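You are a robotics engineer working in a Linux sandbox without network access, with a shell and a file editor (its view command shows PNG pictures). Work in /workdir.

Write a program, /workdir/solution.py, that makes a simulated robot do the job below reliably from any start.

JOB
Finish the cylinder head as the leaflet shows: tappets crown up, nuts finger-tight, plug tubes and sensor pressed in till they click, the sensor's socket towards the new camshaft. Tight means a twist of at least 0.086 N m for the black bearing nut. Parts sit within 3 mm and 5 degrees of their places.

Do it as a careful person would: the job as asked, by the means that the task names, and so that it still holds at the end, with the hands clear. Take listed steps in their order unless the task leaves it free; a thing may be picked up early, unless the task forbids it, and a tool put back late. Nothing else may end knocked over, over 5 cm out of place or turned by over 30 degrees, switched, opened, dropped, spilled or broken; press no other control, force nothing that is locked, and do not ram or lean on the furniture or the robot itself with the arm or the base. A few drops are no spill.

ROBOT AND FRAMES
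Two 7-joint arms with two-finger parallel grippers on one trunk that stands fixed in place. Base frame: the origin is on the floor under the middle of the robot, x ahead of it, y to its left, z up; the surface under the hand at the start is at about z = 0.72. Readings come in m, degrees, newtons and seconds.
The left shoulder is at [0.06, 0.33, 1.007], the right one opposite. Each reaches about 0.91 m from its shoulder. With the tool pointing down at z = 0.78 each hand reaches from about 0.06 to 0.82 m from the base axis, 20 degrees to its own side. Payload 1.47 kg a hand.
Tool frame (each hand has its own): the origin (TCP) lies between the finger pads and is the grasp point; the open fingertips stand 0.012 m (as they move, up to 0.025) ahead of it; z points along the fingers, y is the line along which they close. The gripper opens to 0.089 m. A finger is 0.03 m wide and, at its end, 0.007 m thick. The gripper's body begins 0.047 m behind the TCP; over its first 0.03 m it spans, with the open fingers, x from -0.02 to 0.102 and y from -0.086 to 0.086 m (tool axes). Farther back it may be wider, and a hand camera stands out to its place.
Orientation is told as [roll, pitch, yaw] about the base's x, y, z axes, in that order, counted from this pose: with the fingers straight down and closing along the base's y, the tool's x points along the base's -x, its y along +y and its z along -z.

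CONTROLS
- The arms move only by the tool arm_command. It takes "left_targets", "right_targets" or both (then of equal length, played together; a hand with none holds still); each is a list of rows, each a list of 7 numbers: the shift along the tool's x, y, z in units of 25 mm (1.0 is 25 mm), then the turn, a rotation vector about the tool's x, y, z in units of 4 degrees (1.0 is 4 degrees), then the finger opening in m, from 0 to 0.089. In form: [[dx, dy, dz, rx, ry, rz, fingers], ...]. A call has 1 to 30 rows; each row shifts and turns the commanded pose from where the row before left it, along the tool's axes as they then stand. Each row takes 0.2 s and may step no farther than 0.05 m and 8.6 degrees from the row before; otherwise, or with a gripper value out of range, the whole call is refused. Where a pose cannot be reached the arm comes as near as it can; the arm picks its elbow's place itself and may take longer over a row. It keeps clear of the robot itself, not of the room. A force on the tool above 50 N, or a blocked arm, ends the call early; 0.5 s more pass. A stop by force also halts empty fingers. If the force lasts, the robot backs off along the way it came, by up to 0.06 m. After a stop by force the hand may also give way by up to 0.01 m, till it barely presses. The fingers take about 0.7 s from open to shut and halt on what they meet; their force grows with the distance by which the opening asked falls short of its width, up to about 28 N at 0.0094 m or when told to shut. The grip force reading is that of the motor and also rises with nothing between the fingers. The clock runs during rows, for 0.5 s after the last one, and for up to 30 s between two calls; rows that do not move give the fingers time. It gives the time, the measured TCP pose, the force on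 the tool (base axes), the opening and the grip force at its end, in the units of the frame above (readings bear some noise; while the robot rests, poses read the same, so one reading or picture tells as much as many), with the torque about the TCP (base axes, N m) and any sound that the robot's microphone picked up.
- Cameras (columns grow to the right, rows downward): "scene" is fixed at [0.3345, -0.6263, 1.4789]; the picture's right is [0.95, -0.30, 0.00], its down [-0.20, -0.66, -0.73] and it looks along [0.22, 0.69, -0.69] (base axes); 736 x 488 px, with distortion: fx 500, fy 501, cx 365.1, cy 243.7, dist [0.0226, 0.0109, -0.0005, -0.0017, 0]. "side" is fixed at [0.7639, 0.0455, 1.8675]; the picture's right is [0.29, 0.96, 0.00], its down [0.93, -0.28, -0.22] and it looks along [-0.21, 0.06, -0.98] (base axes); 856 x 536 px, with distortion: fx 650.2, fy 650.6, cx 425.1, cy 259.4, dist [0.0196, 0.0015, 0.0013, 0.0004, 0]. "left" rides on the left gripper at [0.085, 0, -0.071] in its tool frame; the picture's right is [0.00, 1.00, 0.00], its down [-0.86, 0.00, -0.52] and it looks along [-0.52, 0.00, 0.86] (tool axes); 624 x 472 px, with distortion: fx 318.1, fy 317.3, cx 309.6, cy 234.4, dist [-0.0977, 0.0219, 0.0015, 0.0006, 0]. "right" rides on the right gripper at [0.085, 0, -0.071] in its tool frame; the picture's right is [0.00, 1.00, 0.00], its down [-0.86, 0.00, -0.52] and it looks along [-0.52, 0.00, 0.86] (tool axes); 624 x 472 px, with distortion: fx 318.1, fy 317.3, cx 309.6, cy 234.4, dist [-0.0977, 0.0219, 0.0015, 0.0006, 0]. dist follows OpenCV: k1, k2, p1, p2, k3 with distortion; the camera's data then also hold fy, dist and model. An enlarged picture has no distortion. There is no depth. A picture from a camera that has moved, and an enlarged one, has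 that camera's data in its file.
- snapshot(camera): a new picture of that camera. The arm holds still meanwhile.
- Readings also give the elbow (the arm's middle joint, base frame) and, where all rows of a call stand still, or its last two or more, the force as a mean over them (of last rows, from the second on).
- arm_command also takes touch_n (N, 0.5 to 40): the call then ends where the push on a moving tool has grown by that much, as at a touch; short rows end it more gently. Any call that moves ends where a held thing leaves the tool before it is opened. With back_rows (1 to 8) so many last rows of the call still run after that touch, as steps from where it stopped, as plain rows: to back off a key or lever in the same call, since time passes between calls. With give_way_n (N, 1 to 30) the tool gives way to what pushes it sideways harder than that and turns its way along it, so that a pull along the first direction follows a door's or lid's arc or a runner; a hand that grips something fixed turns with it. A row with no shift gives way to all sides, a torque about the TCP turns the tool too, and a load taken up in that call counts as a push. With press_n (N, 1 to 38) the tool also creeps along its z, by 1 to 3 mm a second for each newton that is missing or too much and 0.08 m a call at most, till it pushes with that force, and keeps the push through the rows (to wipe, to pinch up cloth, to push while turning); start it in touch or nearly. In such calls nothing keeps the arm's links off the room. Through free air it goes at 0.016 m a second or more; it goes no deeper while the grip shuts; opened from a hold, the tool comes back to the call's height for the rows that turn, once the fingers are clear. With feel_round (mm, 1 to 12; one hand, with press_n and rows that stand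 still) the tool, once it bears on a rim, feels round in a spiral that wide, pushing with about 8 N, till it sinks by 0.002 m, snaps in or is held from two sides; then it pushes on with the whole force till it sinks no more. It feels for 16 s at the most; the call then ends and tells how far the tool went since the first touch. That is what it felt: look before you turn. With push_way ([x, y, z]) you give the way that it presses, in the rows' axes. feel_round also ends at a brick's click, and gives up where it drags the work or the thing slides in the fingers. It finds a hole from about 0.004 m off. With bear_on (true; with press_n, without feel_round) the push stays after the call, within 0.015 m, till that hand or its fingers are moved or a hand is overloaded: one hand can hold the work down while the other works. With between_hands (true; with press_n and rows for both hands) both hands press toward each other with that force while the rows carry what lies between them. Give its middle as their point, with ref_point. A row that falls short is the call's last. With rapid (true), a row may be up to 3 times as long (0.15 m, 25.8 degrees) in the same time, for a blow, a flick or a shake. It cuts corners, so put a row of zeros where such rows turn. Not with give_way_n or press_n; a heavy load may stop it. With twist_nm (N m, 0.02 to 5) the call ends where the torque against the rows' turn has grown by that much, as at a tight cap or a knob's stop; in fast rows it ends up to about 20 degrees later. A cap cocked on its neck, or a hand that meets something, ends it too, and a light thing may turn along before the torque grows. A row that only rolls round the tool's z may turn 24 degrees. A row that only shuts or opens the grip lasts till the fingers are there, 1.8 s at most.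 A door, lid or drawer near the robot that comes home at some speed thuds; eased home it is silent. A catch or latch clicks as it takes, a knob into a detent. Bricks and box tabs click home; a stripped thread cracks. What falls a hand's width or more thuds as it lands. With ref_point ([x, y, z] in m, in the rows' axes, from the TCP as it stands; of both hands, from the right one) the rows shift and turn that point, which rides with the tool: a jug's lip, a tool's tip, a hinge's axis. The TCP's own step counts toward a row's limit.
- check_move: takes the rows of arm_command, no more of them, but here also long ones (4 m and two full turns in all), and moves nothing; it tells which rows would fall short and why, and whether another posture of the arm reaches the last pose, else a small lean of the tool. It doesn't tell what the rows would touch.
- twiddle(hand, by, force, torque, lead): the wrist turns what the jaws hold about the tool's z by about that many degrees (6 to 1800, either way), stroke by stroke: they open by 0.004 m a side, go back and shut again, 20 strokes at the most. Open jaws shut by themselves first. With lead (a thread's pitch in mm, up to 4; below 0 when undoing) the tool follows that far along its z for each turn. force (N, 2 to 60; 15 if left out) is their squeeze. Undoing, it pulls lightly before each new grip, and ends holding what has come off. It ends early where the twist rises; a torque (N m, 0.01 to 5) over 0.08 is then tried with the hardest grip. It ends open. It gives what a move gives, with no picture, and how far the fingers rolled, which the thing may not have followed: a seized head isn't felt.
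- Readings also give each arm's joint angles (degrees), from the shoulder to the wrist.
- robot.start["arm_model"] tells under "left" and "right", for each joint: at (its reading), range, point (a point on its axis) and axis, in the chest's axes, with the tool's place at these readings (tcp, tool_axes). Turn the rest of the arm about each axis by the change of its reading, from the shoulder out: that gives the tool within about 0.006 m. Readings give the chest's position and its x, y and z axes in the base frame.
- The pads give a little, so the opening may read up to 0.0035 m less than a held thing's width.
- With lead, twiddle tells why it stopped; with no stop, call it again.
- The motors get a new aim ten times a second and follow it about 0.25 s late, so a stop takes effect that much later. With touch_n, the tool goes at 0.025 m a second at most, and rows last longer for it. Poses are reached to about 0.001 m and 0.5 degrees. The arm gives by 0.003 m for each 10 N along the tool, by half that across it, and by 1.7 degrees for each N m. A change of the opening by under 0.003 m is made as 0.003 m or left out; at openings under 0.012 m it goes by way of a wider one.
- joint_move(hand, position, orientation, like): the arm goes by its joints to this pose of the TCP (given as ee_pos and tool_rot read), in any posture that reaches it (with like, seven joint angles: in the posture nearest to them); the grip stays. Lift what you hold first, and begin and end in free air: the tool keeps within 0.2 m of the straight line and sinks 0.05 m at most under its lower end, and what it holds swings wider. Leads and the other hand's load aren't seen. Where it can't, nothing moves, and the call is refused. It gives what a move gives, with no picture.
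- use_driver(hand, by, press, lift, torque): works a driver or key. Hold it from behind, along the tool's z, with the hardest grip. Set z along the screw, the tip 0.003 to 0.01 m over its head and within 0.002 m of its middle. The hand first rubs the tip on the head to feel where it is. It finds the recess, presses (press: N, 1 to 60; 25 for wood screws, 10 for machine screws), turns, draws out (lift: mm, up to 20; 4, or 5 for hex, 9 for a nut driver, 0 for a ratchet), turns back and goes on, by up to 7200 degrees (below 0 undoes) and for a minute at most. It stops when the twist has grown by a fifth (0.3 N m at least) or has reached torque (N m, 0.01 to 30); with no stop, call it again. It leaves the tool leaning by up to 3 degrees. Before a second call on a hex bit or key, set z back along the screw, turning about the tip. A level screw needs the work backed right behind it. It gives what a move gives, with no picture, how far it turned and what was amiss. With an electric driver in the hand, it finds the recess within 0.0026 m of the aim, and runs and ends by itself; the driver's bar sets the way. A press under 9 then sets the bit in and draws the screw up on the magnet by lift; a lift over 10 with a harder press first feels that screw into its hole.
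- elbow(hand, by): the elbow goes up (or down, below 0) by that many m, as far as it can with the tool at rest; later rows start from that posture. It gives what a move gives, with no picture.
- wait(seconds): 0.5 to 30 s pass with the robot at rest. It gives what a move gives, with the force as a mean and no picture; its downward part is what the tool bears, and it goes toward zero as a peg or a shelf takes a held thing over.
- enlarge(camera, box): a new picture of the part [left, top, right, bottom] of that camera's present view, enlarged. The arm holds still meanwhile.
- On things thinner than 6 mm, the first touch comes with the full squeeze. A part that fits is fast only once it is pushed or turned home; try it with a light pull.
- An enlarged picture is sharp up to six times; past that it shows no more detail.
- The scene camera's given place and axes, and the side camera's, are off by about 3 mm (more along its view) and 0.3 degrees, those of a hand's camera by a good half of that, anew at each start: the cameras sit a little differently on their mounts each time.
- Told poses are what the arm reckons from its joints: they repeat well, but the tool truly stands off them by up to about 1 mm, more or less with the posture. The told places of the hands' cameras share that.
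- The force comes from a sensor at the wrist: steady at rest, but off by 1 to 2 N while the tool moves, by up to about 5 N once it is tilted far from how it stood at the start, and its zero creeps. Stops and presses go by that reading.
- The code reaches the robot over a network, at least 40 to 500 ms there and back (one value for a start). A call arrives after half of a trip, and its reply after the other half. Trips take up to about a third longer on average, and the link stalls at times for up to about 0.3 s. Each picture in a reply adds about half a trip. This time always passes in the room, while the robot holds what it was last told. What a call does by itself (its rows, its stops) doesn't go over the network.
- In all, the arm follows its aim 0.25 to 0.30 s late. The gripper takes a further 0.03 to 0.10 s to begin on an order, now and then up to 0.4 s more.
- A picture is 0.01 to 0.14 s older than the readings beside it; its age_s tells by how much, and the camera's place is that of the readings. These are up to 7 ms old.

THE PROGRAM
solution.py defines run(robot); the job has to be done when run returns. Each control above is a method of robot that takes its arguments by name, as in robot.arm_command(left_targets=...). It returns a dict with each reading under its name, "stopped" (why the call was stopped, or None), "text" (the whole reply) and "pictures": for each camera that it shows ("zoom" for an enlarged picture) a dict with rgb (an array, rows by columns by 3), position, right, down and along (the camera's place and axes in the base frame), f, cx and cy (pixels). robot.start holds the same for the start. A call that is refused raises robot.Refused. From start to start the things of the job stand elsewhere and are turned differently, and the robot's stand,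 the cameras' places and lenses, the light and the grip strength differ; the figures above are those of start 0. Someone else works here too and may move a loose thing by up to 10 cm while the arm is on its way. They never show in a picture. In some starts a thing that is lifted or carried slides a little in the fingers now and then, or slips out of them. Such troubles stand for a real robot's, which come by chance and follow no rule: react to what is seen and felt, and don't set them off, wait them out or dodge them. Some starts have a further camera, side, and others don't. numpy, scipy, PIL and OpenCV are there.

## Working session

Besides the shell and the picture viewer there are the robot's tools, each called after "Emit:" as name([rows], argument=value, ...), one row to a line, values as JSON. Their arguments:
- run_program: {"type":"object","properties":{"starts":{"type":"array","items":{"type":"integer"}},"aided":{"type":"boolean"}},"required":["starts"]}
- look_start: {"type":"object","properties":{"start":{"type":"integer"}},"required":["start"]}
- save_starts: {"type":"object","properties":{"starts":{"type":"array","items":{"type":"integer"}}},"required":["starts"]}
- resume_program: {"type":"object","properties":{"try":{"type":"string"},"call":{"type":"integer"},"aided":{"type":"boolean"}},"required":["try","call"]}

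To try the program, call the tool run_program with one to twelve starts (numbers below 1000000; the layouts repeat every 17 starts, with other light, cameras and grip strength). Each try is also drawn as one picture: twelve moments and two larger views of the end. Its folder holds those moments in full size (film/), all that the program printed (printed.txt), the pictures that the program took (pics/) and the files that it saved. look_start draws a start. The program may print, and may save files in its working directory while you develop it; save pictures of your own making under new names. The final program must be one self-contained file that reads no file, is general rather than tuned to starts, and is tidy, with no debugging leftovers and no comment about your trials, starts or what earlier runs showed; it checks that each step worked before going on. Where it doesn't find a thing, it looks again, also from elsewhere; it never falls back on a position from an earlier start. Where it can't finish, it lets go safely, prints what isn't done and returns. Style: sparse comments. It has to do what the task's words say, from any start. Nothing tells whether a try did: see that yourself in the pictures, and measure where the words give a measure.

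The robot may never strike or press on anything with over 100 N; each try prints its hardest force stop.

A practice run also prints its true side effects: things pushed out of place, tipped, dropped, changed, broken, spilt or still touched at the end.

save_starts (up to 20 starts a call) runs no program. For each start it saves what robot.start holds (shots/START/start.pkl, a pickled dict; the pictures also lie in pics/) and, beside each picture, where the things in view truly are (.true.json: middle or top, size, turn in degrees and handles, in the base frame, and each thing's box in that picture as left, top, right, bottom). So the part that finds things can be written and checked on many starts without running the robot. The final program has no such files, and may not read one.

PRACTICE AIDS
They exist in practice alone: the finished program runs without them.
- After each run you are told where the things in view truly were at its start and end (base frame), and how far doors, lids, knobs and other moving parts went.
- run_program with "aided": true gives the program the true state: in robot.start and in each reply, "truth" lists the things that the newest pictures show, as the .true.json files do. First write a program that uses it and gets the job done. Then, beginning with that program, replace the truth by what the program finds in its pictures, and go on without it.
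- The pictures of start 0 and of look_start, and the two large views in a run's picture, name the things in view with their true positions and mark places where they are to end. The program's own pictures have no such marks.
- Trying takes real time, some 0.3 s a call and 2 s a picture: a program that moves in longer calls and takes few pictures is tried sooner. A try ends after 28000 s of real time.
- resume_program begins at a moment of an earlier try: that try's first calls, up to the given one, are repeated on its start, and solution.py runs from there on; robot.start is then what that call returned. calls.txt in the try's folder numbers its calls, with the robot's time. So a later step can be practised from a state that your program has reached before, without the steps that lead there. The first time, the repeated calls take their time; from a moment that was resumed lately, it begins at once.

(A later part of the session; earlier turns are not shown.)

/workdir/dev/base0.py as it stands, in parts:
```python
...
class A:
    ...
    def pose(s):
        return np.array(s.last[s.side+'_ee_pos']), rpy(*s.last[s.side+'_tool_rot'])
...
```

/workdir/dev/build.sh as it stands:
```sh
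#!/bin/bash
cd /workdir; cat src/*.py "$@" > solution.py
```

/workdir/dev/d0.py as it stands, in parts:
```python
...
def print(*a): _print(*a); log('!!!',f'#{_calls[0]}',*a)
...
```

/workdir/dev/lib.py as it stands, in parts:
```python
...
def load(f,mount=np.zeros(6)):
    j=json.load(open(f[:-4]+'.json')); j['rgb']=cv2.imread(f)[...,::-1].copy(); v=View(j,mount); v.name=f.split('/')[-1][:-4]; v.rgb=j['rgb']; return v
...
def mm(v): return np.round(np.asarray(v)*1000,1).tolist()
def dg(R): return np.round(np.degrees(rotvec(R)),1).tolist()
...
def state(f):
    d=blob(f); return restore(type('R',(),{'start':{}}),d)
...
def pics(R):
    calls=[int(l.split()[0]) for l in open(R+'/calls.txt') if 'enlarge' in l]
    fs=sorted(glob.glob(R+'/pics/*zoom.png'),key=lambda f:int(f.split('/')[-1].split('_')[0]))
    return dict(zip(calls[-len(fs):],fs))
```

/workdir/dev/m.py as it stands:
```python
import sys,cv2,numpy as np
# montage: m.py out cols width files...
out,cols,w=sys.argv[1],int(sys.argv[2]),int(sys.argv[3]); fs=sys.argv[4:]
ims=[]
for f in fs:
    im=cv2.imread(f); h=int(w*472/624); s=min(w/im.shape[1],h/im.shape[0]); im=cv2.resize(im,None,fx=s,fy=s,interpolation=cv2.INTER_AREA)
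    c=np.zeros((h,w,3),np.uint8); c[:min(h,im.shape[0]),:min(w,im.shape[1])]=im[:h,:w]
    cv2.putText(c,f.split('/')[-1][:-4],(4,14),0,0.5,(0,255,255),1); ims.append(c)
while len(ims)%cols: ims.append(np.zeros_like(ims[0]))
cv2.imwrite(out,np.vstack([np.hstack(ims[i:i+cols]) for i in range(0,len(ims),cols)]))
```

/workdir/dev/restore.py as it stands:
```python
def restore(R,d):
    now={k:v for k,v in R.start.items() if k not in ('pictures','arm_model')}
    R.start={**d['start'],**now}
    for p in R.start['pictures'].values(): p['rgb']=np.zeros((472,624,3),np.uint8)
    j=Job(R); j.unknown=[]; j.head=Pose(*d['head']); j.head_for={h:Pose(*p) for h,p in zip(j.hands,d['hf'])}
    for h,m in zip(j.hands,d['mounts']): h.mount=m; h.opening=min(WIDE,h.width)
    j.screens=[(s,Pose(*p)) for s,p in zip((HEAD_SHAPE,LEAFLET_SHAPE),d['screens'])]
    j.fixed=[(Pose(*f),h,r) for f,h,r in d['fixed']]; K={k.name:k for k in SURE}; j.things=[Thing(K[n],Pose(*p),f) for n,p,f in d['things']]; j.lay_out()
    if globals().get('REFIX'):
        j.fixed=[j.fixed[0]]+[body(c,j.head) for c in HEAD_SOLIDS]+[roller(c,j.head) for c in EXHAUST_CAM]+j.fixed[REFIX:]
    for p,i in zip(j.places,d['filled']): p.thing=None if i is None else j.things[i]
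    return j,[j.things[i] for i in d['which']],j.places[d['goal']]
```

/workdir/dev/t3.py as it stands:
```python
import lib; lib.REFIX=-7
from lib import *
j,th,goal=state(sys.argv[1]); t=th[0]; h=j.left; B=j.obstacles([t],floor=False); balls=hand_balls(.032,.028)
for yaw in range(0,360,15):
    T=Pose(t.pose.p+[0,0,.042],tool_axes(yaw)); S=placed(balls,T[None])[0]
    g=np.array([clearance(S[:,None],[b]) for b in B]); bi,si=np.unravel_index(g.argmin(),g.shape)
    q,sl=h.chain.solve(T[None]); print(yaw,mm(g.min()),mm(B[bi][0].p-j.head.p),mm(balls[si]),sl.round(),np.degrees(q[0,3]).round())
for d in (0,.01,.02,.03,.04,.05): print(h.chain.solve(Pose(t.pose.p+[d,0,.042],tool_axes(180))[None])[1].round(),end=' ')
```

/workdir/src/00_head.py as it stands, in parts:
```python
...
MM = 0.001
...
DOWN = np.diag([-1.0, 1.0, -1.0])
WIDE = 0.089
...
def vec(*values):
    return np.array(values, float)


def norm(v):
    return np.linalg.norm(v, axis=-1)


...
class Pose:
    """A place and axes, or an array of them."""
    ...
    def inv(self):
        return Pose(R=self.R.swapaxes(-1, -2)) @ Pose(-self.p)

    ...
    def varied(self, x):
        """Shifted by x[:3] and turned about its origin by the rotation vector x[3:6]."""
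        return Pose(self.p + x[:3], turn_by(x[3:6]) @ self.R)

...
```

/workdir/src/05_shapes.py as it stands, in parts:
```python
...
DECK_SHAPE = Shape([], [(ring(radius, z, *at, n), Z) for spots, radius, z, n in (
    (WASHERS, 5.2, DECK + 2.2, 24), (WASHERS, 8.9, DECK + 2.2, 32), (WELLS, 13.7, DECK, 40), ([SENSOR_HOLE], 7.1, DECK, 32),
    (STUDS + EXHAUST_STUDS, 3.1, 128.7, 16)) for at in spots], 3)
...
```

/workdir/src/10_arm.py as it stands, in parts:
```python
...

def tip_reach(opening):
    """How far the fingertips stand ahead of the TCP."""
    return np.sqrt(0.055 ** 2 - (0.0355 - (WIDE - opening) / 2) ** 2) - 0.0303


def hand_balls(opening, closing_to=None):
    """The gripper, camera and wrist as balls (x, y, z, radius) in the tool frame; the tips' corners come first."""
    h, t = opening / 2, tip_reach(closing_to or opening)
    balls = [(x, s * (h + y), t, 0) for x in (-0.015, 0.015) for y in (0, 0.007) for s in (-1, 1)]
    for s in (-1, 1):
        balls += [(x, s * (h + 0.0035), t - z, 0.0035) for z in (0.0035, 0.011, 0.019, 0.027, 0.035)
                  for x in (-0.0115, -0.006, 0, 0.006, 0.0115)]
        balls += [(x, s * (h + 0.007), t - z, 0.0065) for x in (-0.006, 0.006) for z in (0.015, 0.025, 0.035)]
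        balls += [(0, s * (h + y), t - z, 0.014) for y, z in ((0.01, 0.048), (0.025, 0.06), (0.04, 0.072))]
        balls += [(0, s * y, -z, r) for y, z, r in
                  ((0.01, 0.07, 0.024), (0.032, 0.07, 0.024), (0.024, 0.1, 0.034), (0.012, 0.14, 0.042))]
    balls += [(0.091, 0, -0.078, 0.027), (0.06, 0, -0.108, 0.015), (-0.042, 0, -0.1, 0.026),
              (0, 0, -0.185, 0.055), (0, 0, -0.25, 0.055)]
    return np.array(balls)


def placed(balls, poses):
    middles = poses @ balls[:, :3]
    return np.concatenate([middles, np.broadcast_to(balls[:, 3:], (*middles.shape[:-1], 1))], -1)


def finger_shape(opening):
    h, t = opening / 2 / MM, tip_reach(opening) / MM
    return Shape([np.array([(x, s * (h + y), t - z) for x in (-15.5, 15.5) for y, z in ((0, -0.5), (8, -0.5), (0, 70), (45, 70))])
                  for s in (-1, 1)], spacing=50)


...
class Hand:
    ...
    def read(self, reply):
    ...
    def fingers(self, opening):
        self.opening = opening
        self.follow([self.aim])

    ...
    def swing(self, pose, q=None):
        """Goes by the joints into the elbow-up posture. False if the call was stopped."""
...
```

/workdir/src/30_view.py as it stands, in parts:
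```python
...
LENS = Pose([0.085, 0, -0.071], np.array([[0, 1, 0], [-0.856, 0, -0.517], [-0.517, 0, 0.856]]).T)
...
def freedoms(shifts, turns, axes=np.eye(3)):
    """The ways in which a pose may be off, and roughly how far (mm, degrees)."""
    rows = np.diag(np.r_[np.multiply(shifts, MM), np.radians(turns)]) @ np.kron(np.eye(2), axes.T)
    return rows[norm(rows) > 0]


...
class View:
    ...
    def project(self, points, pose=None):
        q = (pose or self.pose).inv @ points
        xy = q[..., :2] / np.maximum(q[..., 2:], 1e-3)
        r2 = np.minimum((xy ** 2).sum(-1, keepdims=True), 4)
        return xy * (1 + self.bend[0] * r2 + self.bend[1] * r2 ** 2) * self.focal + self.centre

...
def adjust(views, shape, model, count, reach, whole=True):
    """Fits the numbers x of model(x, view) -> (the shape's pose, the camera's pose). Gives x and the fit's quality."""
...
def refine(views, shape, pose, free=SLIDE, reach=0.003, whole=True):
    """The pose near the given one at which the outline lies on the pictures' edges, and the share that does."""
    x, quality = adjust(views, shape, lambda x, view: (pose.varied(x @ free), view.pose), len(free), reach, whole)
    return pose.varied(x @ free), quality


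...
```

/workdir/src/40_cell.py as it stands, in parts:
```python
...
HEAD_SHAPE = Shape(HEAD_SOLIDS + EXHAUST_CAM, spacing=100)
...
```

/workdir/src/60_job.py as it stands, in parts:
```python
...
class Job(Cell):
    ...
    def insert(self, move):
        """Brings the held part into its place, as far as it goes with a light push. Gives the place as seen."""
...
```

Emit:
run_program(starts=[0])

```text
start 0: the program ran to its end; ended at 11 s after 6 calls; force stops 0; side effects: none; picture: runs/021_start0/film.png
truly, at the start (base frame, m): bucket tappet middle [0.551, 0.371, 0.732], turned -92.0 degrees; bucket tappet middle [0.365, 0.243, 0.732], turned 175.0 degrees; bucket tappet middle [0.746, 0.244, 0.732], turned 95.0 degrees; bucket tappet middle [0.394, 0.46, 0.732], turned 145.0 degrees; bucket tappet middle [0.499, 0.54, 0.732], turned -16.0 degrees; bucket tappet middle [0.627, 0.373, 0.732], turned -67.0 degrees; inlet camshaft middle [0.427, 0.161, 0.75], turned -90.0 degrees; bearing cap middle [0.539, -0.276, 0.73], turned 63.0 degrees; bearing cap middle [0.635, -0.236, 0.73], turned -14.0 degrees; bearing cap middle [0.391, -0.237, 0.73], turned -176.0 degrees; black bearing nut middle [0.394, -0.154, 0.725], turned 113.0 degrees; black bearing nut middle [0.757, 0.013, 0.725], turned -6.0 degrees; plug tube middle [0.74, 0.352, 0.733], turned 116.0 degrees; black bearing nut middle [0.577, -0.104, 0.725], turned 177.0 degrees; black bearing nut middle [0.724, -0.077, 0.725], turned -116.0 degrees; plug tube middle [0.851, 0.461, 0.733], turned -117.0 degrees
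truly, at the end (base frame, m): bucket tappet middle [0.551, 0.371, 0.732], turned -92.0 degrees; bucket tappet middle [0.365, 0.243, 0.732], turned 175.0 degrees; bucket tappet middle [0.746, 0.244, 0.732], turned 95.0 degrees; bucket tappet middle [0.394, 0.46, 0.732], turned 145.0 degrees; bucket tappet middle [0.499, 0.54, 0.732], turned -16.0 degrees; bucket tappet middle [0.627, 0.373, 0.732], turned -67.0 degrees; inlet camshaft middle [0.427, 0.161, 0.75], turned -90.0 degrees; bearing cap middle [0.539, -0.276, 0.73], turned 63.0 degrees; bearing cap middle [0.635, -0.236, 0.73], turned -14.0 degrees; bearing cap middle [0.391, -0.237, 0.73], turned -176.0 degrees; black bearing nut middle [0.394, -0.154, 0.725], turned 113.0 degrees; black bearing nut middle [0.757, 0.013, 0.725], turned -6.0 degrees; plug tube middle [0.74, 0.352, 0.733], turned 116.0 degrees; black bearing nut middle [0.577, -0.104, 0.725], turned 177.0 degrees; black bearing nut middle [0.724, -0.077, 0.725], turned -116.0 degrees; plug tube middle [0.851, 0.461, 0.733], turned -117.0 degrees
```

```bash
cd /workdir; rm -f /tmp/m.png; python3 dev/m.py /tmp/m.png 2 760 runs/021_start0/g163.png runs/021_start0/g73.png
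```

```text
(no output)
```

View /tmp/m.png

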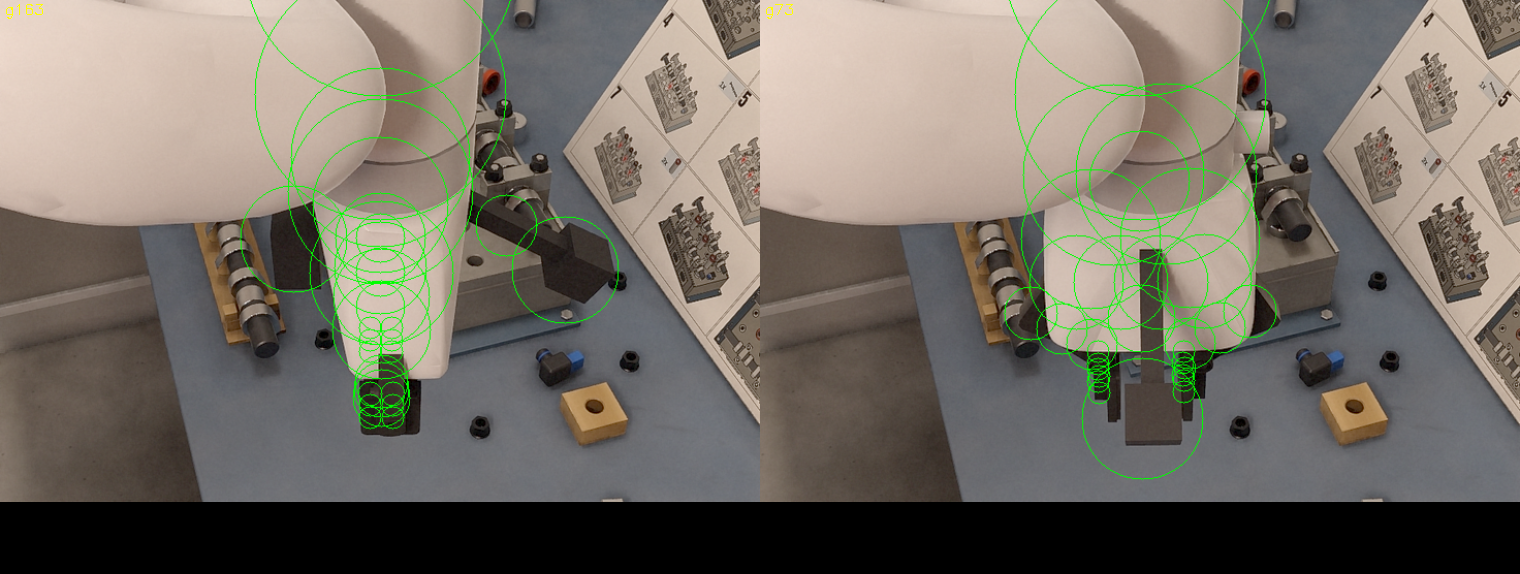

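```bash
cd /workdir; cat > /tmp/g.py <<'E'
def run(robot):
    j=Job(robot); h=j.right
    sc=View(robot.start['pictures']['scene']); C=sc.pose.R
    for n,R in enumerate((np.c_[C[:,0],-C[:,2],C[:,1]],np.c_[C[:,2],C[:,0],C[:,1]])):
        p=sc.pose.p+C[:,2]*0.62+C[:,1]*0.085
        h.swing(Pose(p,R))
        for w in (0.032,)+(0.089,0.014)*n:
            h.fingers(w)
            uv=sc.project(h.pose@vec(0.0,0,-0.085)); 
            r=robot.enlarge(camera='scene',box=[int(uv[0]-150),int(uv[1]-100),int(uv[0]+150),int(uv[1]+100)])
            v=View(r['pictures']['zoom']); im=np.ascontiguousarray(np.clip(255*(r['pictures']['zoom']['rgb'][...,::-1]/255.)**(1/1.8),0,255).astype(np.uint8))
            im=cv2.resize(im,None,fx=2,fy=2,interpolation=cv2.INTER_CUBIC)
            ax=(X,Y)[n]; P=lambda a,z:tuple((2*v.project(h.pose@((a*ax+z*Z)*MM))+.5).round().astype(int).tolist())
            for a in range(-100,121,20):
                for z in range(-200,21,20): cv2.drawMarker(im,P(a,z),(0,255,0) if a and z else (0,0,255),0,7)
            cv2.imwrite(f'g{n}_{w}.png',im[:,300:-250])
E
dev/build.sh /tmp/g.py
```

```text
(no output)
```

Emit:
run_program(starts=[0])

```text
start 0: the program ran to its end; ended at 17 s after 10 calls; force stops 0; side effects: none; picture: runs/022_start0/film.png
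truly, at the start (base frame, m): bucket tappet middle [0.551, 0.371, 0.732], turned -92.0 degrees; bucket tappet middle [0.365, 0.243, 0.732], turned 175.0 degrees; bucket tappet middle [0.746, 0.244, 0.732], turned 95.0 degrees; bucket tappet middle [0.394, 0.46, 0.732], turned 145.0 degrees; bucket tappet middle [0.499, 0.54, 0.732], turned -16.0 degrees; bucket tappet middle [0.627, 0.373, 0.732], turned -67.0 degrees; inlet camshaft middle [0.427, 0.161, 0.75], turned -90.0 degrees; bearing cap middle [0.539, -0.276, 0.73], turned 63.0 degrees; bearing cap middle [0.635, -0.236, 0.73], turned -14.0 degrees; bearing cap middle [0.391, -0.237, 0.73], turned -176.0 degrees; black bearing nut middle [0.394, -0.154, 0.725], turned 113.0 degrees; black bearing nut middle [0.757, 0.013, 0.725], turned -6.0 degrees; plug tube middle [0.74, 0.352, 0.733], turned 116.0 degrees; black bearing nut middle [0.577, -0.104, 0.725], turned 177.0 degrees; black bearing nut middle [0.724, -0.077, 0.725], turned -116.0 degrees; plug tube middle [0.851, 0.461, 0.733], turned -117.0 degrees
truly, at the end (base frame, m): bucket tappet middle [0.551, 0.371, 0.732], turned -92.0 degrees; bucket tappet middle [0.365, 0.243, 0.732], turned 175.0 degrees; bucket tappet middle [0.746, 0.244, 0.732], turned 95.0 degrees; bucket tappet middle [0.394, 0.46, 0.732], turned 145.0 degrees; bucket tappet middle [0.499, 0.54, 0.732], turned -16.0 degrees; bucket tappet middle [0.627, 0.373, 0.732], turned -67.0 degrees; inlet camshaft middle [0.427, 0.161, 0.75], turned -90.0 degrees; bearing cap middle [0.539, -0.276, 0.73], turned 63.0 degrees; bearing cap middle [0.635, -0.236, 0.73], turned -14.0 degrees; bearing cap middle [0.391, -0.237, 0.73], turned -176.0 degrees; black bearing nut middle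 [0.394, -0.154, 0.725], turned 113.0 degrees; black bearing nut middle [0.757, 0.013, 0.725], turned -6.0 degrees; plug tube middle [0.74, 0.352, 0.733], turned 116.0 degrees; black bearing nut middle [0.577, -0.104, 0.725], turned 177.0 degrees; black bearing nut middle [0.724, -0.077, 0.725], turned -116.0 degrees; plug tube middle [0.851, 0.461, 0.733], turned -117.0 degrees
```

```bash
cd /workdir; rm -f /tmp/m.png; python3 -c "
import cv2,numpy as np
R='runs/022_start0/'
a=[cv2.imread(R+f) for f in ('g0_0.032.png','g1_0.032.png')]
cv2.imwrite('/tmp/m.png',np.hstack(a))"
```

```text
(no output)
```

View /tmp/m.png

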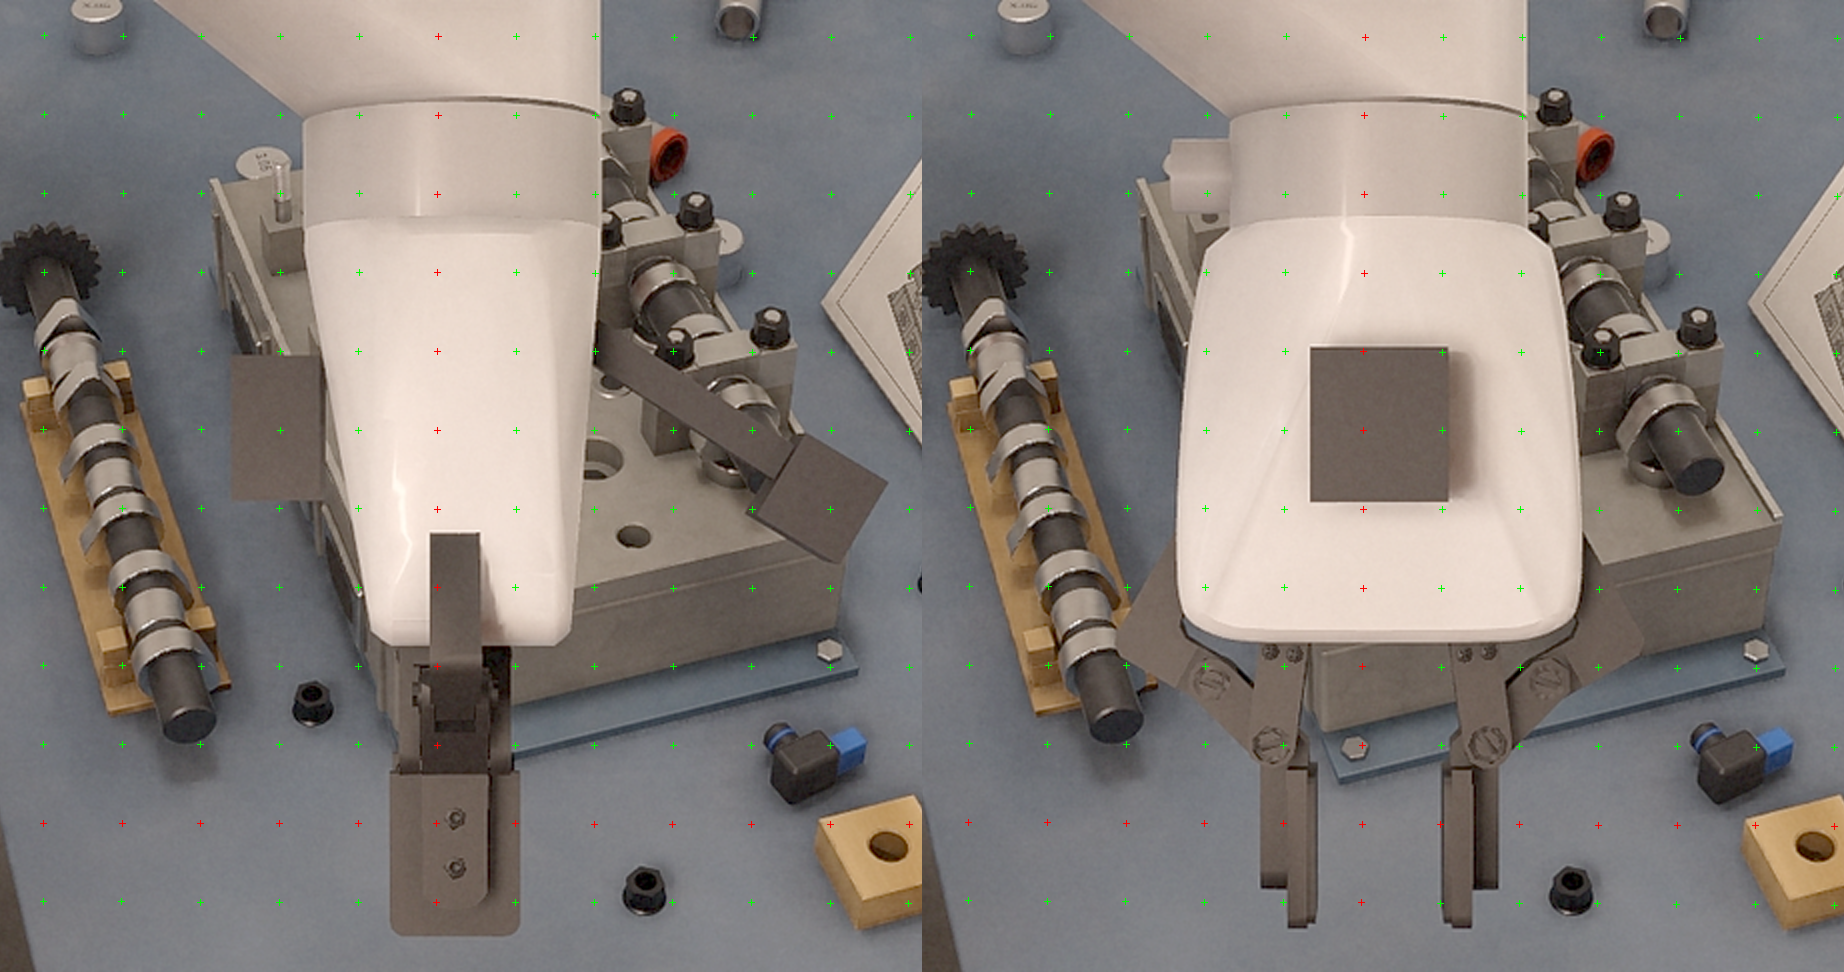

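```bash
cd /workdir; python3 - <<'E'
s=open('src/10_arm.py').read()
a=s.index("    for s in (-1, 1):\n        balls += [(x, s * (h + 0.0035)"); b=s.index("def placed")
new='''    for s in (-1, 1):
        finger = [(x, 3.5, z, 3.5) for z in (3.5, 11, 19, 27, 35) for x in (-11.5, -6, 0, 6, 11.5)]
        finger += [(x, y, z, r) for x in (-4, 4) for y, z, r in
                   ((9, 13, 5), (9, 21, 5), (9, 29, 5), (9, 37, 5), (11, 45, 7), (21, 53, 7), (32, 61, 7), (44, 70, 8))]
        balls += [(x * MM, s * (h + y * MM), t - z * MM, r * MM) for x, y, z, r in finger]
    return np.vstack([balls, PALM])


'''
s=s[:a]+new+s[b:]
s=s.replace('''def tip_reach(opening):''','''PALM = MM * np.array([(x, y, -56, 11) for x in (-13, 13) for y in (-40, -20, 0, 20, 40)]
                     + [(0, s * y, z, r) for s in (-1, 1) for y, z, r in ((26, -80, 29), (20, -110, 34), (12, -145, 40))]
                     + [(x, y, z, 6) for y in (-11, 0, 11) for x, z in ((-40, -87), (-51, -87), (-51, -100), (-51, -114))]
                     + [(x, y, z, 8) for y in (-6, 6) for x, z in ((100, -85), (94, -75), (84, -81), (90, -91))]
                     + [(50, 0, -113, 10), (67, 0, -102, 10), (0, 0, -185, 55), (0, 0, -250, 55)])


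def tip_reach(opening):''')
open('src/10_arm.py','w').write(s)
E
python3 dev/t3.py runs/020_start34/state0185.pkl
```

```text
0 -6.8 [33.0, 82.0, 121.5] [100.0, -6.0, -85.0, 8.0] [-4.] 60.0
15 -9.0 [33.0, 82.0, 121.5] [94.0, 6.0, -75.0, 8.0] [11.] 60.0
30 -4.6 [54.0, 59.0, 95.0] [94.0, 6.0, -75.0, 8.0] [26.] 60.0
45 -5.2 [-7.0, 0.0, 34.8] [4.0, 37.0, -28.5, 7.0] [28.] 60.0
60 -6.0 [-7.0, 0.0, 34.8] [4.0, 37.0, -28.5, 7.0] [28.] 60.0
75 -9.0 [54.1, 105.0, 95.0] [4.0, 60.0, -45.5, 8.0] [28.] 60.0
90 -9.9 [54.1, 105.0, 95.0] [-4.0, 60.0, -45.5, 8.0] [28.] 60.0
105 -12.8 [54.0, 82.0, 93.0] [-4.0, 60.0, -45.5, 8.0] [28.] 60.0
120 -6.0 [-7.0, 0.0, 34.8] [-4.0, 37.0, -28.5, 7.0] [28.] 60.0
135 -5.2 [-7.0, 0.0, 34.8] [-4.0, 37.0, -28.5, 7.0] [28.] 60.0
150 1.6 [-7.0, 0.0, 34.8] [-4.0, 37.0, -28.5, 7.0] [28.] 60.0
165 4.0 [75.0, 82.0, 121.5] [-51.0, 11.0, -87.0, 6.0] [28.] 60.0
180 -4.0 [75.0, 82.0, 121.5] [-51.0, 11.0, -87.0, 6.0] [28.] 60.0
195 -4.0 [75.0, 82.0, 121.5] [-51.0, 0.0, -87.0, 6.0] [28.] 60.0
210 -4.0 [75.0, 82.0, 121.5] [-51.0, -11.0, -87.0, 6.0] [28.] 60.0
225 -5.2 [-7.0, 0.0, 34.8] [-4.0, -37.0, -28.5, 7.0] [28.] 60.0
240 -6.0 [-7.0, 0.0, 34.8] [-4.0, -37.0, -28.5, 7.0] [28.] 60.0
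255 -9.0 [54.1, 105.0, 95.0] [-4.0, -60.0, -45.5, 8.0] [28.] 60.0
270 -9.9 [54.1, 105.0, 95.0] [4.0, -60.0, -45.5, 8.0] [28.] 60.0
285 -12.8 [54.0, 82.0, 93.0] [4.0, -60.0, -45.5, 8.0] [28.] 60.0
300 -6.0 [-7.0, 0.0, 34.8] [4.0, -37.0, -28.5, 7.0] [28.] 60.0
315 -10.1 [54.1, 161.5, 95.0] [94.0, -6.0, -75.0, 8.0] [27.] 60.0
330 -0.4 [54.1, 161.5, 95.0] [100.0, 6.0, -85.0, 8.0] [12.] 60.0
345 0.4 [54.1, 105.0, 95.0] [94.0, -6.0, -75.0, 8.0] [-3.] 60.0
[28.] [22.] [15.] [4.] [-99.] [-99.] 
```

```bash
cd /workdir; dev/build.sh dev/d0.py
```

```text
(no output)
```

Emit:
run_program(starts=[22,34])

```text
start 22: the program crashed; ended at 11 s after 4 calls; force stops 0; side effects: none; picture: runs/023_start22/film.png
truly, at the start (base frame, m): bucket tappet middle [0.617, 0.19, 0.732], turned -87.0 degrees; bucket tappet middle [0.383, 0.204, 0.732], turned 64.0 degrees; bucket tappet middle [0.569, 0.195, 0.732], turned -92.0 degrees; bucket tappet middle [0.337, 0.145, 0.732], turned 7.0 degrees; bucket tappet middle [0.716, 0.111, 0.732], turned 175.0 degrees; bucket tappet middle [0.405, 0.144, 0.732], turned 104.0 degrees; inlet camshaft middle [0.327, -0.089, 0.75], turned -90.0 degrees; bearing cap middle [0.672, -0.066, 0.73], turned 53.0 degrees; bearing cap middle [0.658, -0.19, 0.73], turned -35.0 degrees; bearing cap middle [0.373, -0.319, 0.73], turned 55.0 degrees; black bearing nut middle [0.437, -0.439, 0.725], turned 137.0 degrees; black bearing nut middle [0.393, -0.494, 0.725], turned -169.0 degrees; plug tube middle [0.64, 0.336, 0.733], turned -39.0 degrees; black bearing nut middle [0.472, -0.32, 0.725], turned 75.0 degrees; black bearing nut middle [0.372, -0.428, 0.725], turned 41.0 degrees; plug tube middle [0.639, 0.038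, 0.733], turned -154.0 degrees
truly, at the end (base frame, m): bucket tappet middle [0.617, 0.19, 0.732], turned -87.0 degrees; bucket tappet middle [0.383, 0.204, 0.732], turned 64.0 degrees; bucket tappet middle [0.569, 0.195, 0.732], turned -92.0 degrees; bucket tappet middle [0.337, 0.145, 0.732], turned 7.0 degrees; bucket tappet middle [0.716, 0.111, 0.732], turned 175.0 degrees; bucket tappet middle [0.405, 0.144, 0.732], turned 104.0 degrees; inlet camshaft middle [0.327, -0.089, 0.75], turned -90.0 degrees; bearing cap middle [0.672, -0.066, 0.73], turned 53.0 degrees; bearing cap middle [0.658, -0.19, 0.73], turned -35.0 degrees; bearing cap middle [0.373, -0.319, 0.73], turned 55.0 degrees; black bearing nut middle [0.437, -0.439, 0.725], turned 137.0 degrees; black bearing nut middle [0.393, -0.494, 0.725], turned -169.0 degrees; plug tube middle [0.64, 0.336, 0.733], turned -39.0 degrees; black bearing nut middle [0.472, -0.32, 0.725], turned 75.0 degrees; black bearing nut middle [0.372, -0.428, 0.725], turned 41.0 degrees; plug tube middle [0.639, 0.038, 0.733], turned -154.0 degrees
Traceback (most recent call last):
  File "solution.py", line 1498, in run
    try: _run(Spy(robot))
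         ~~~~^^^^^^^^^^^^
  File "solution.py", line 1404, in run
    job.find_head()
    ~~~~~~~~~~~~~^^
  File "solution.py", line 900, in find_head
    view = self.look_down(target, 0.46, around(target, 0.26), self.right if y <= 0 else self.left)
  File "solution.py", line 893, in look_down
    return enlarged(hand, points, self.screens)
  File "solution.py", line 696, in enlarged
    reply = hand.robot.enlarge(camera=hand.side, box=np.r_[middle - half, middle + half].astype(int).tolist())
  File "solution.py", line 1443, in call
    if name=='enlarge': log(f"#{_calls[0]} zoom {side[0]} p{mm(r[side+'_ee_pos'])} r{r[side+'_tool_rot']} w{r[side+'_gripper_width']*1000:.1f}",f='trace.txt')
                                                               ~^^^^^^^^^^^^^^^^
KeyError: 'right_ee_pos'

start 34: the program crashed; ended at 11 s after 4 calls; force stops 0; side effects: none; picture: runs/023_start34/film.png
truly, at the start (base frame, m): bucket tappet middle [0.551, 0.371, 0.732], turned -92.0 degrees; bucket tappet middle [0.365, 0.243, 0.732], turned 175.0 degrees; bucket tappet middle [0.746, 0.244, 0.732], turned 95.0 degrees; bucket tappet middle [0.394, 0.46, 0.732], turned 145.0 degrees; bucket tappet middle [0.499, 0.54, 0.732], turned -16.0 degrees; bucket tappet middle [0.627, 0.373, 0.732], turned -67.0 degrees; inlet camshaft middle [0.427, 0.161, 0.75], turned -90.0 degrees; bearing cap middle [0.539, -0.276, 0.73], turned 63.0 degrees; bearing cap middle [0.635, -0.236, 0.73], turned -14.0 degrees; bearing cap middle [0.391, -0.237, 0.73], turned -176.0 degrees; black bearing nut middle [0.394, -0.154, 0.725], turned 113.0 degrees; black bearing nut middle [0.757, 0.013, 0.725], turned -6.0 degrees; plug tube middle [0.74, 0.352, 0.733],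 turned 116.0 degrees; black bearing nut middle [0.577, -0.104, 0.725], turned 177.0 degrees; black bearing nut middle [0.724, -0.077, 0.725], turned -116.0 degrees; plug tube middle [0.851, 0.461, 0.733], turned -117.0 degrees
truly, at the end (base frame, m): bucket tappet middle [0.551, 0.371, 0.732], turned -92.0 degrees; bucket tappet middle [0.365, 0.243, 0.732], turned 175.0 degrees; bucket tappet middle [0.746, 0.244, 0.732], turned 95.0 degrees; bucket tappet middle [0.394, 0.46, 0.732], turned 145.0 degrees; bucket tappet middle [0.499, 0.54, 0.732], turned -16.0 degrees; bucket tappet middle [0.627, 0.373, 0.732], turned -67.0 degrees; inlet camshaft middle [0.427, 0.161, 0.75], turned -90.0 degrees; bearing cap middle [0.539, -0.276, 0.73], turned 63.0 degrees; bearing cap middle [0.635, -0.236, 0.73], turned -14.0 degrees; bearing cap middle [0.391, -0.237, 0.73], turned -176.0 degrees; black bearing nut middle [0.394, -0.154, 0.725], turned 113.0 degrees; black bearing nut middle [0.757, 0.013, 0.725], turned -6.0 degrees; plug tube middle [0.74, 0.352, 0.733], turned 116.0 degrees; black bearing nut middle [0.577, -0.104, 0.725], turned 177.0 degrees; black bearing nut middle [0.724, -0.077, 0.725], turned -116.0 degrees; plug tube middle [0.851, 0.461, 0.733], turned -117.0 degrees
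Traceback (most recent call last):
  File "solution.py", line 1498, in run
    try: _run(Spy(robot))
         ~~~~^^^^^^^^^^^^
  File "solution.py", line 1404, in run
    job.find_head()
    ~~~~~~~~~~~~~^^
  File "solution.py", line 900, in find_head
    view = self.look_down(target, 0.46, around(target, 0.26), self.right if y <= 0 else self.left)
  File "solution.py", line 893, in look_down
    return enlarged(hand, points, self.screens)
  File "solution.py", line 696, in enlarged
    reply = hand.robot.enlarge(camera=hand.side, box=np.r_[middle - half, middle + half].astype(int).tolist())
  File "solution.py", line 1443, in call
    if name=='enlarge': log(f"#{_calls[0]} zoom {side[0]} p{mm(r[side+'_ee_pos'])} r{r[side+'_tool_rot']} w{r[side+'_gripper_width']*1000:.1f}",f='trace.txt')
                                                               ~^^^^^^^^^^^^^^^^
KeyError: 'right_ee_pos'
```

```bash
cd /workdir; cat > /tmp/a.py <<'E'
import sys; sys.path.insert(0,'/workdir/dev')
from lib import *
import re
R='runs/020_start34'; P=pics(R)
tr={}
for l in open(R+'/trace.txt'):
    m=re.match(r'#(\d+) (\w+) (\w) .*?p(\[.*?\]) r(\[.*?\])',l)
    if m: tr[int(m[1])]=(m[2],m[3],eval(m[4]),eval(m[5]))
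n=0
for c,f in list(P.items())[::2]:
    k=max(i for i in tr if i<c); v=load(f); t=Pose(np.array(tr[k][2])*MM,Rotation.from_euler('xyz',tr[k][3],degrees=True).as_matrix()@DOWN)
    print(c,tr[k][:2],mm(v.told.p),mm(v.told.p-(t@LENS).p),mm((t.inv@v.told).p),dg((t@LENS).R.T@v.told.R))
print(open(f[:-4]+'.json').read()[:600])
E
python3 /tmp/a.py
```

```text
4 ('joint', 'r') [570.3, 0.2, 1250.3] [0.6, -1.2, 1.3] [85.1, 1.3, -72.3] [0.1, -0.0, 0.2]
8 ('joint', 'r') [615.6, 188.6, 1120.5] [0.4, -0.1, -0.3] [85.3, 0.2, -70.6] [-0.0, 0.1, 0.0]
12 ('joint', 'r') [615.6, 188.0, 1009.8] [0.7, -0.4, -0.6] [85.6, 0.2, -70.2] [0.0, 0.0, 0.1]
17 ('joint', 'r') [572.0, 147.6, 1059.9] [0.1, -0.4, -0.2] [84.6, -0.2, -71.0] [-0.1, 0.1, 0.1]
22 ('joint', 'l') [615.4, 190.0, 1120.4] [0.2, 1.0, 0.4] [85.5, -0.9, -71.2] [-0.0, -0.0, 0.0]
26 ('joint', 'l') [615.8, 189.7, 1010.2] [0.1, 1.0, -0.0] [84.8, -1.0, -71.0] [-0.0, 0.1, 0.2]
33 ('joint', 'l') [595.8, 194.9, 1059.7] [-0.4, 0.9, -0.0] [85.9, 0.4, -70.8] [0.0, -0.1, 0.1]
38 ('joint', 'l') [785.6, 519.0, 1219.6] [0.2, 1.5, -0.3] [85.3, -1.4, -70.6] [-0.0, 0.1, 0.0]
44 ('joint', 'r') [784.9, -222.1, 1221.0] [0.3, -0.2, 1.7] [85.7, 0.3, -72.5] [0.1, -0.0, 0.1]
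50 ('joint', 'l') [494.2, 149.6, 1220.1] [0.0, 1.2, 0.4] [84.9, -1.2, -71.4] [0.0, 0.2, 0.2]
65 ('arm_c', 'r') [548.3, 124.2, 978.0] [0.0, -0.2, 0.3] [84.8, 0.0, -71.3] [-0.0, 0.0, 0.0]
75 ('arm_c', 'r') [547.5, 122.5, 960.1] [0.4, -0.3, 0.4] [84.7, 0.4, -71.4] [-0.0, -0.0, 0.1]
90 ('arm_c', 'l') [548.8, 178.5, 977.9] [-0.7, 1.3, -0.7] [86.2, -0.7, -70.3] [-0.0, -0.1, 0.0]
105 ('arm_c', 'l') [549.6, 179.5, 960.6] [-0.5, 1.1, -0.1] [86.1, -0.5, -71.0] [-0.1, 0.0, 0.0]
120 ('arm_c', 'l') [547.5, 207.4, 977.1] [-0.2, 1.0, -0.4] [86.0, -0.3, -70.6] [-0.1, -0.1, 0.1]
134 ('arm_c', 'l') [548.6, 208.4, 959.6] [-0.1, 0.8, 0.0] [85.8, -0.1, -71.1] [-0.0, -0.1, 0.1]
148 ('arm_c', 'l') [547.8, 92.7, 977.4] [-0.3, 0.8, -0.3] [84.2, 0.3, -70.7] [0.0, 0.0, 0.1]
160 ('arm_c', 'l') [548.7, 90.1, 960.0] [-0.2, 0.8, -0.1] [84.2, 0.2, -70.9] [0.1, -0.0, 0.1]
172 ('arm_c', 'l') [547.1, 119.9, 977.2] [-0.4, 0.4, -0.4] [84.6, 0.4, -70.6] [0.0, -0.2, -0.0]
185 ('arm_c', 'l') [547.3, 119.0, 960.4] [-0.4, 1.1, -0.2] [83.9, 0.4, -70.8] [0.0, -0.0, 0.0]
{"position": [0.5473, 0.119, 0.9604], "right": [-1.0, 0.0027, -0.0019], "down": [0.0013, 0.8552, 0.5184], "along": [0.003, 0.5184, -0.8552], "f": 1695.8, "cx": 315.3, "cy": 370.2, "age_s": 0.088}
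```

```bash
cd /workdir; cat > /tmp/a.py <<'E'
import sys; sys.path.insert(0,'/workdir/dev')
from lib import *
import re
for R in ('runs/020_start34','runs/020_start22'):
  P=pics(R); j,_,_=state(sorted(glob.glob(R+'/state*'))[0])
  tr={}
  for l in open(R+'/trace.txt'):
    m=re.match(r'#(\d+) (\w+) (\w) .*?p(\[.*?\]) r(\[.*?\])',l)
    if m: tr[int(m[1])]=(m[2],m[3],eval(m[4]),eval(m[5]))
  for side,cs in (('r',list(P)[1:7]),('l',list(P)[7:13])):
    for mode in (0,1,2):
        vs=[]
        for c in cs:
            k=max(i for i in tr if i<c); v=load(P[c]); t=Pose(np.array(tr[k][2])*MM,Rotation.from_euler('xyz',tr[k][3],degrees=True).as_matrix()@DOWN)
            if tr[k][1]!=side: continue
            if mode: v.told=Pose((t@LENS).p,v.told.R if mode==1 else (t@LENS).R)
            v.screens=[(finger_shape(WIDE),t),(HEAD_SHAPE,j.head)]; vs.append(v)
        mount, place = freedoms((1.5,) * 3, (0.2,) * 3), freedoms((3, 3, 0.3), (0, 0, 0.5))
        x,q=adjust(vs,DECK_SHAPE,lambda x,v:(j.head.varied(x[6:]@place),v.told@Pose().varied(x[:6]@mount)),10,.003)
        m=x[:6]@mount; H=j.head.varied(x[6:]@place)
        res=[refine([v],DECK_SHAPE,H,freedoms((2,2,0),(0,0,0)),.002)[0].p-H.p for v in vs]
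        print(R[-2:],side,mode,len(vs),round(q,3),mm(m[:3]),np.degrees(m[3:]),mm(H.p),'res',mm(norm(np.array(res))))
E
python3 /tmp/a.py
```

```text
34 r 0 6 0.851 [-0.0, 1.8, 2.8] [ 0.14 -0.11  0.12] [615.1, 147.5, 719.6] res [0.4, 0.1, 0.2, 0.1, 0.0, 0.1]
34 r 1 6 0.77 [-0.9, 1.2, 3.2] [0.06 0.09 0.04] [614.9, 147.6, 719.0] res [0.3, 0.2, 0.4, 0.6, 0.4, 0.4]
34 r 2 6 0.802 [-0.4, 0.9, 2.7] [-0.03  0.09  0.03] [614.7, 147.7, 719.7] res [0.9, 0.1, 0.0, 0.1, 0.1, 0.2]
34 l 0 6 0.915 [1.0, -0.1, -1.5] [-0.19 -0.08 -0.01] [614.8, 148.5, 719.8] res [0.1, 0.0, 0.1, 0.0, 0.1, 0.1]
34 l 1 6 0.907 [0.6, -0.0, -1.4] [-0.1  -0.03 -0.02] [615.1, 147.7, 719.7] res [0.3, 0.1, 0.1, 0.0, 0.0, 0.2]
34 l 2 6 0.877 [1.0, 0.1, -1.5] [-0.07 -0.15 -0.01] [615.2, 147.9, 719.8] res [0.4, 0.1, 0.1, 0.2, 0.1, 0.2]
22 r 0 5 0.887 [-1.6, 1.4, 3.2] [0.02 0.1  0.01] [515.4, -101.0, 720.1] res [0.1, 0.1, 0.1, 0.1, 0.2]
22 r 1 5 0.794 [-1.8, 2.4, 3.1] [0.38 0.16 0.05] [514.9, -101.4, 720.1] res [0.6, 0.1, 0.1, 0.1, 0.3]
22 r 2 5 0.79 [-1.6, 2.8, 3.3] [0.45 0.1  0.03] [515.1, -101.3, 720.1] res [0.3, 0.3, 0.2, 0.1, 0.3]
22 l 0 6 0.908 [1.6, -1.6, -0.4] [ 0.08 -0.08 -0.03] [514.4, -100.8, 719.7] res [0.0, 0.2, 0.1, 0.2, 0.1, 0.0]
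22 l 1 6 0.82 [1.4, -1.9, -0.9] [0.01 0.   0.  ] [515.6, -101.5, 719.9] res [0.0, 0.8, 0.1, 0.4, 0.1, 0.0]
22 l 2 6 0.81 [1.2, -1.9, -1.6] [-0.04  0.07  0.01] [515.6, -101.6, 720.6] res [0.0, 0.6, 0.2, 0.4, 0.2, 0.0]
```

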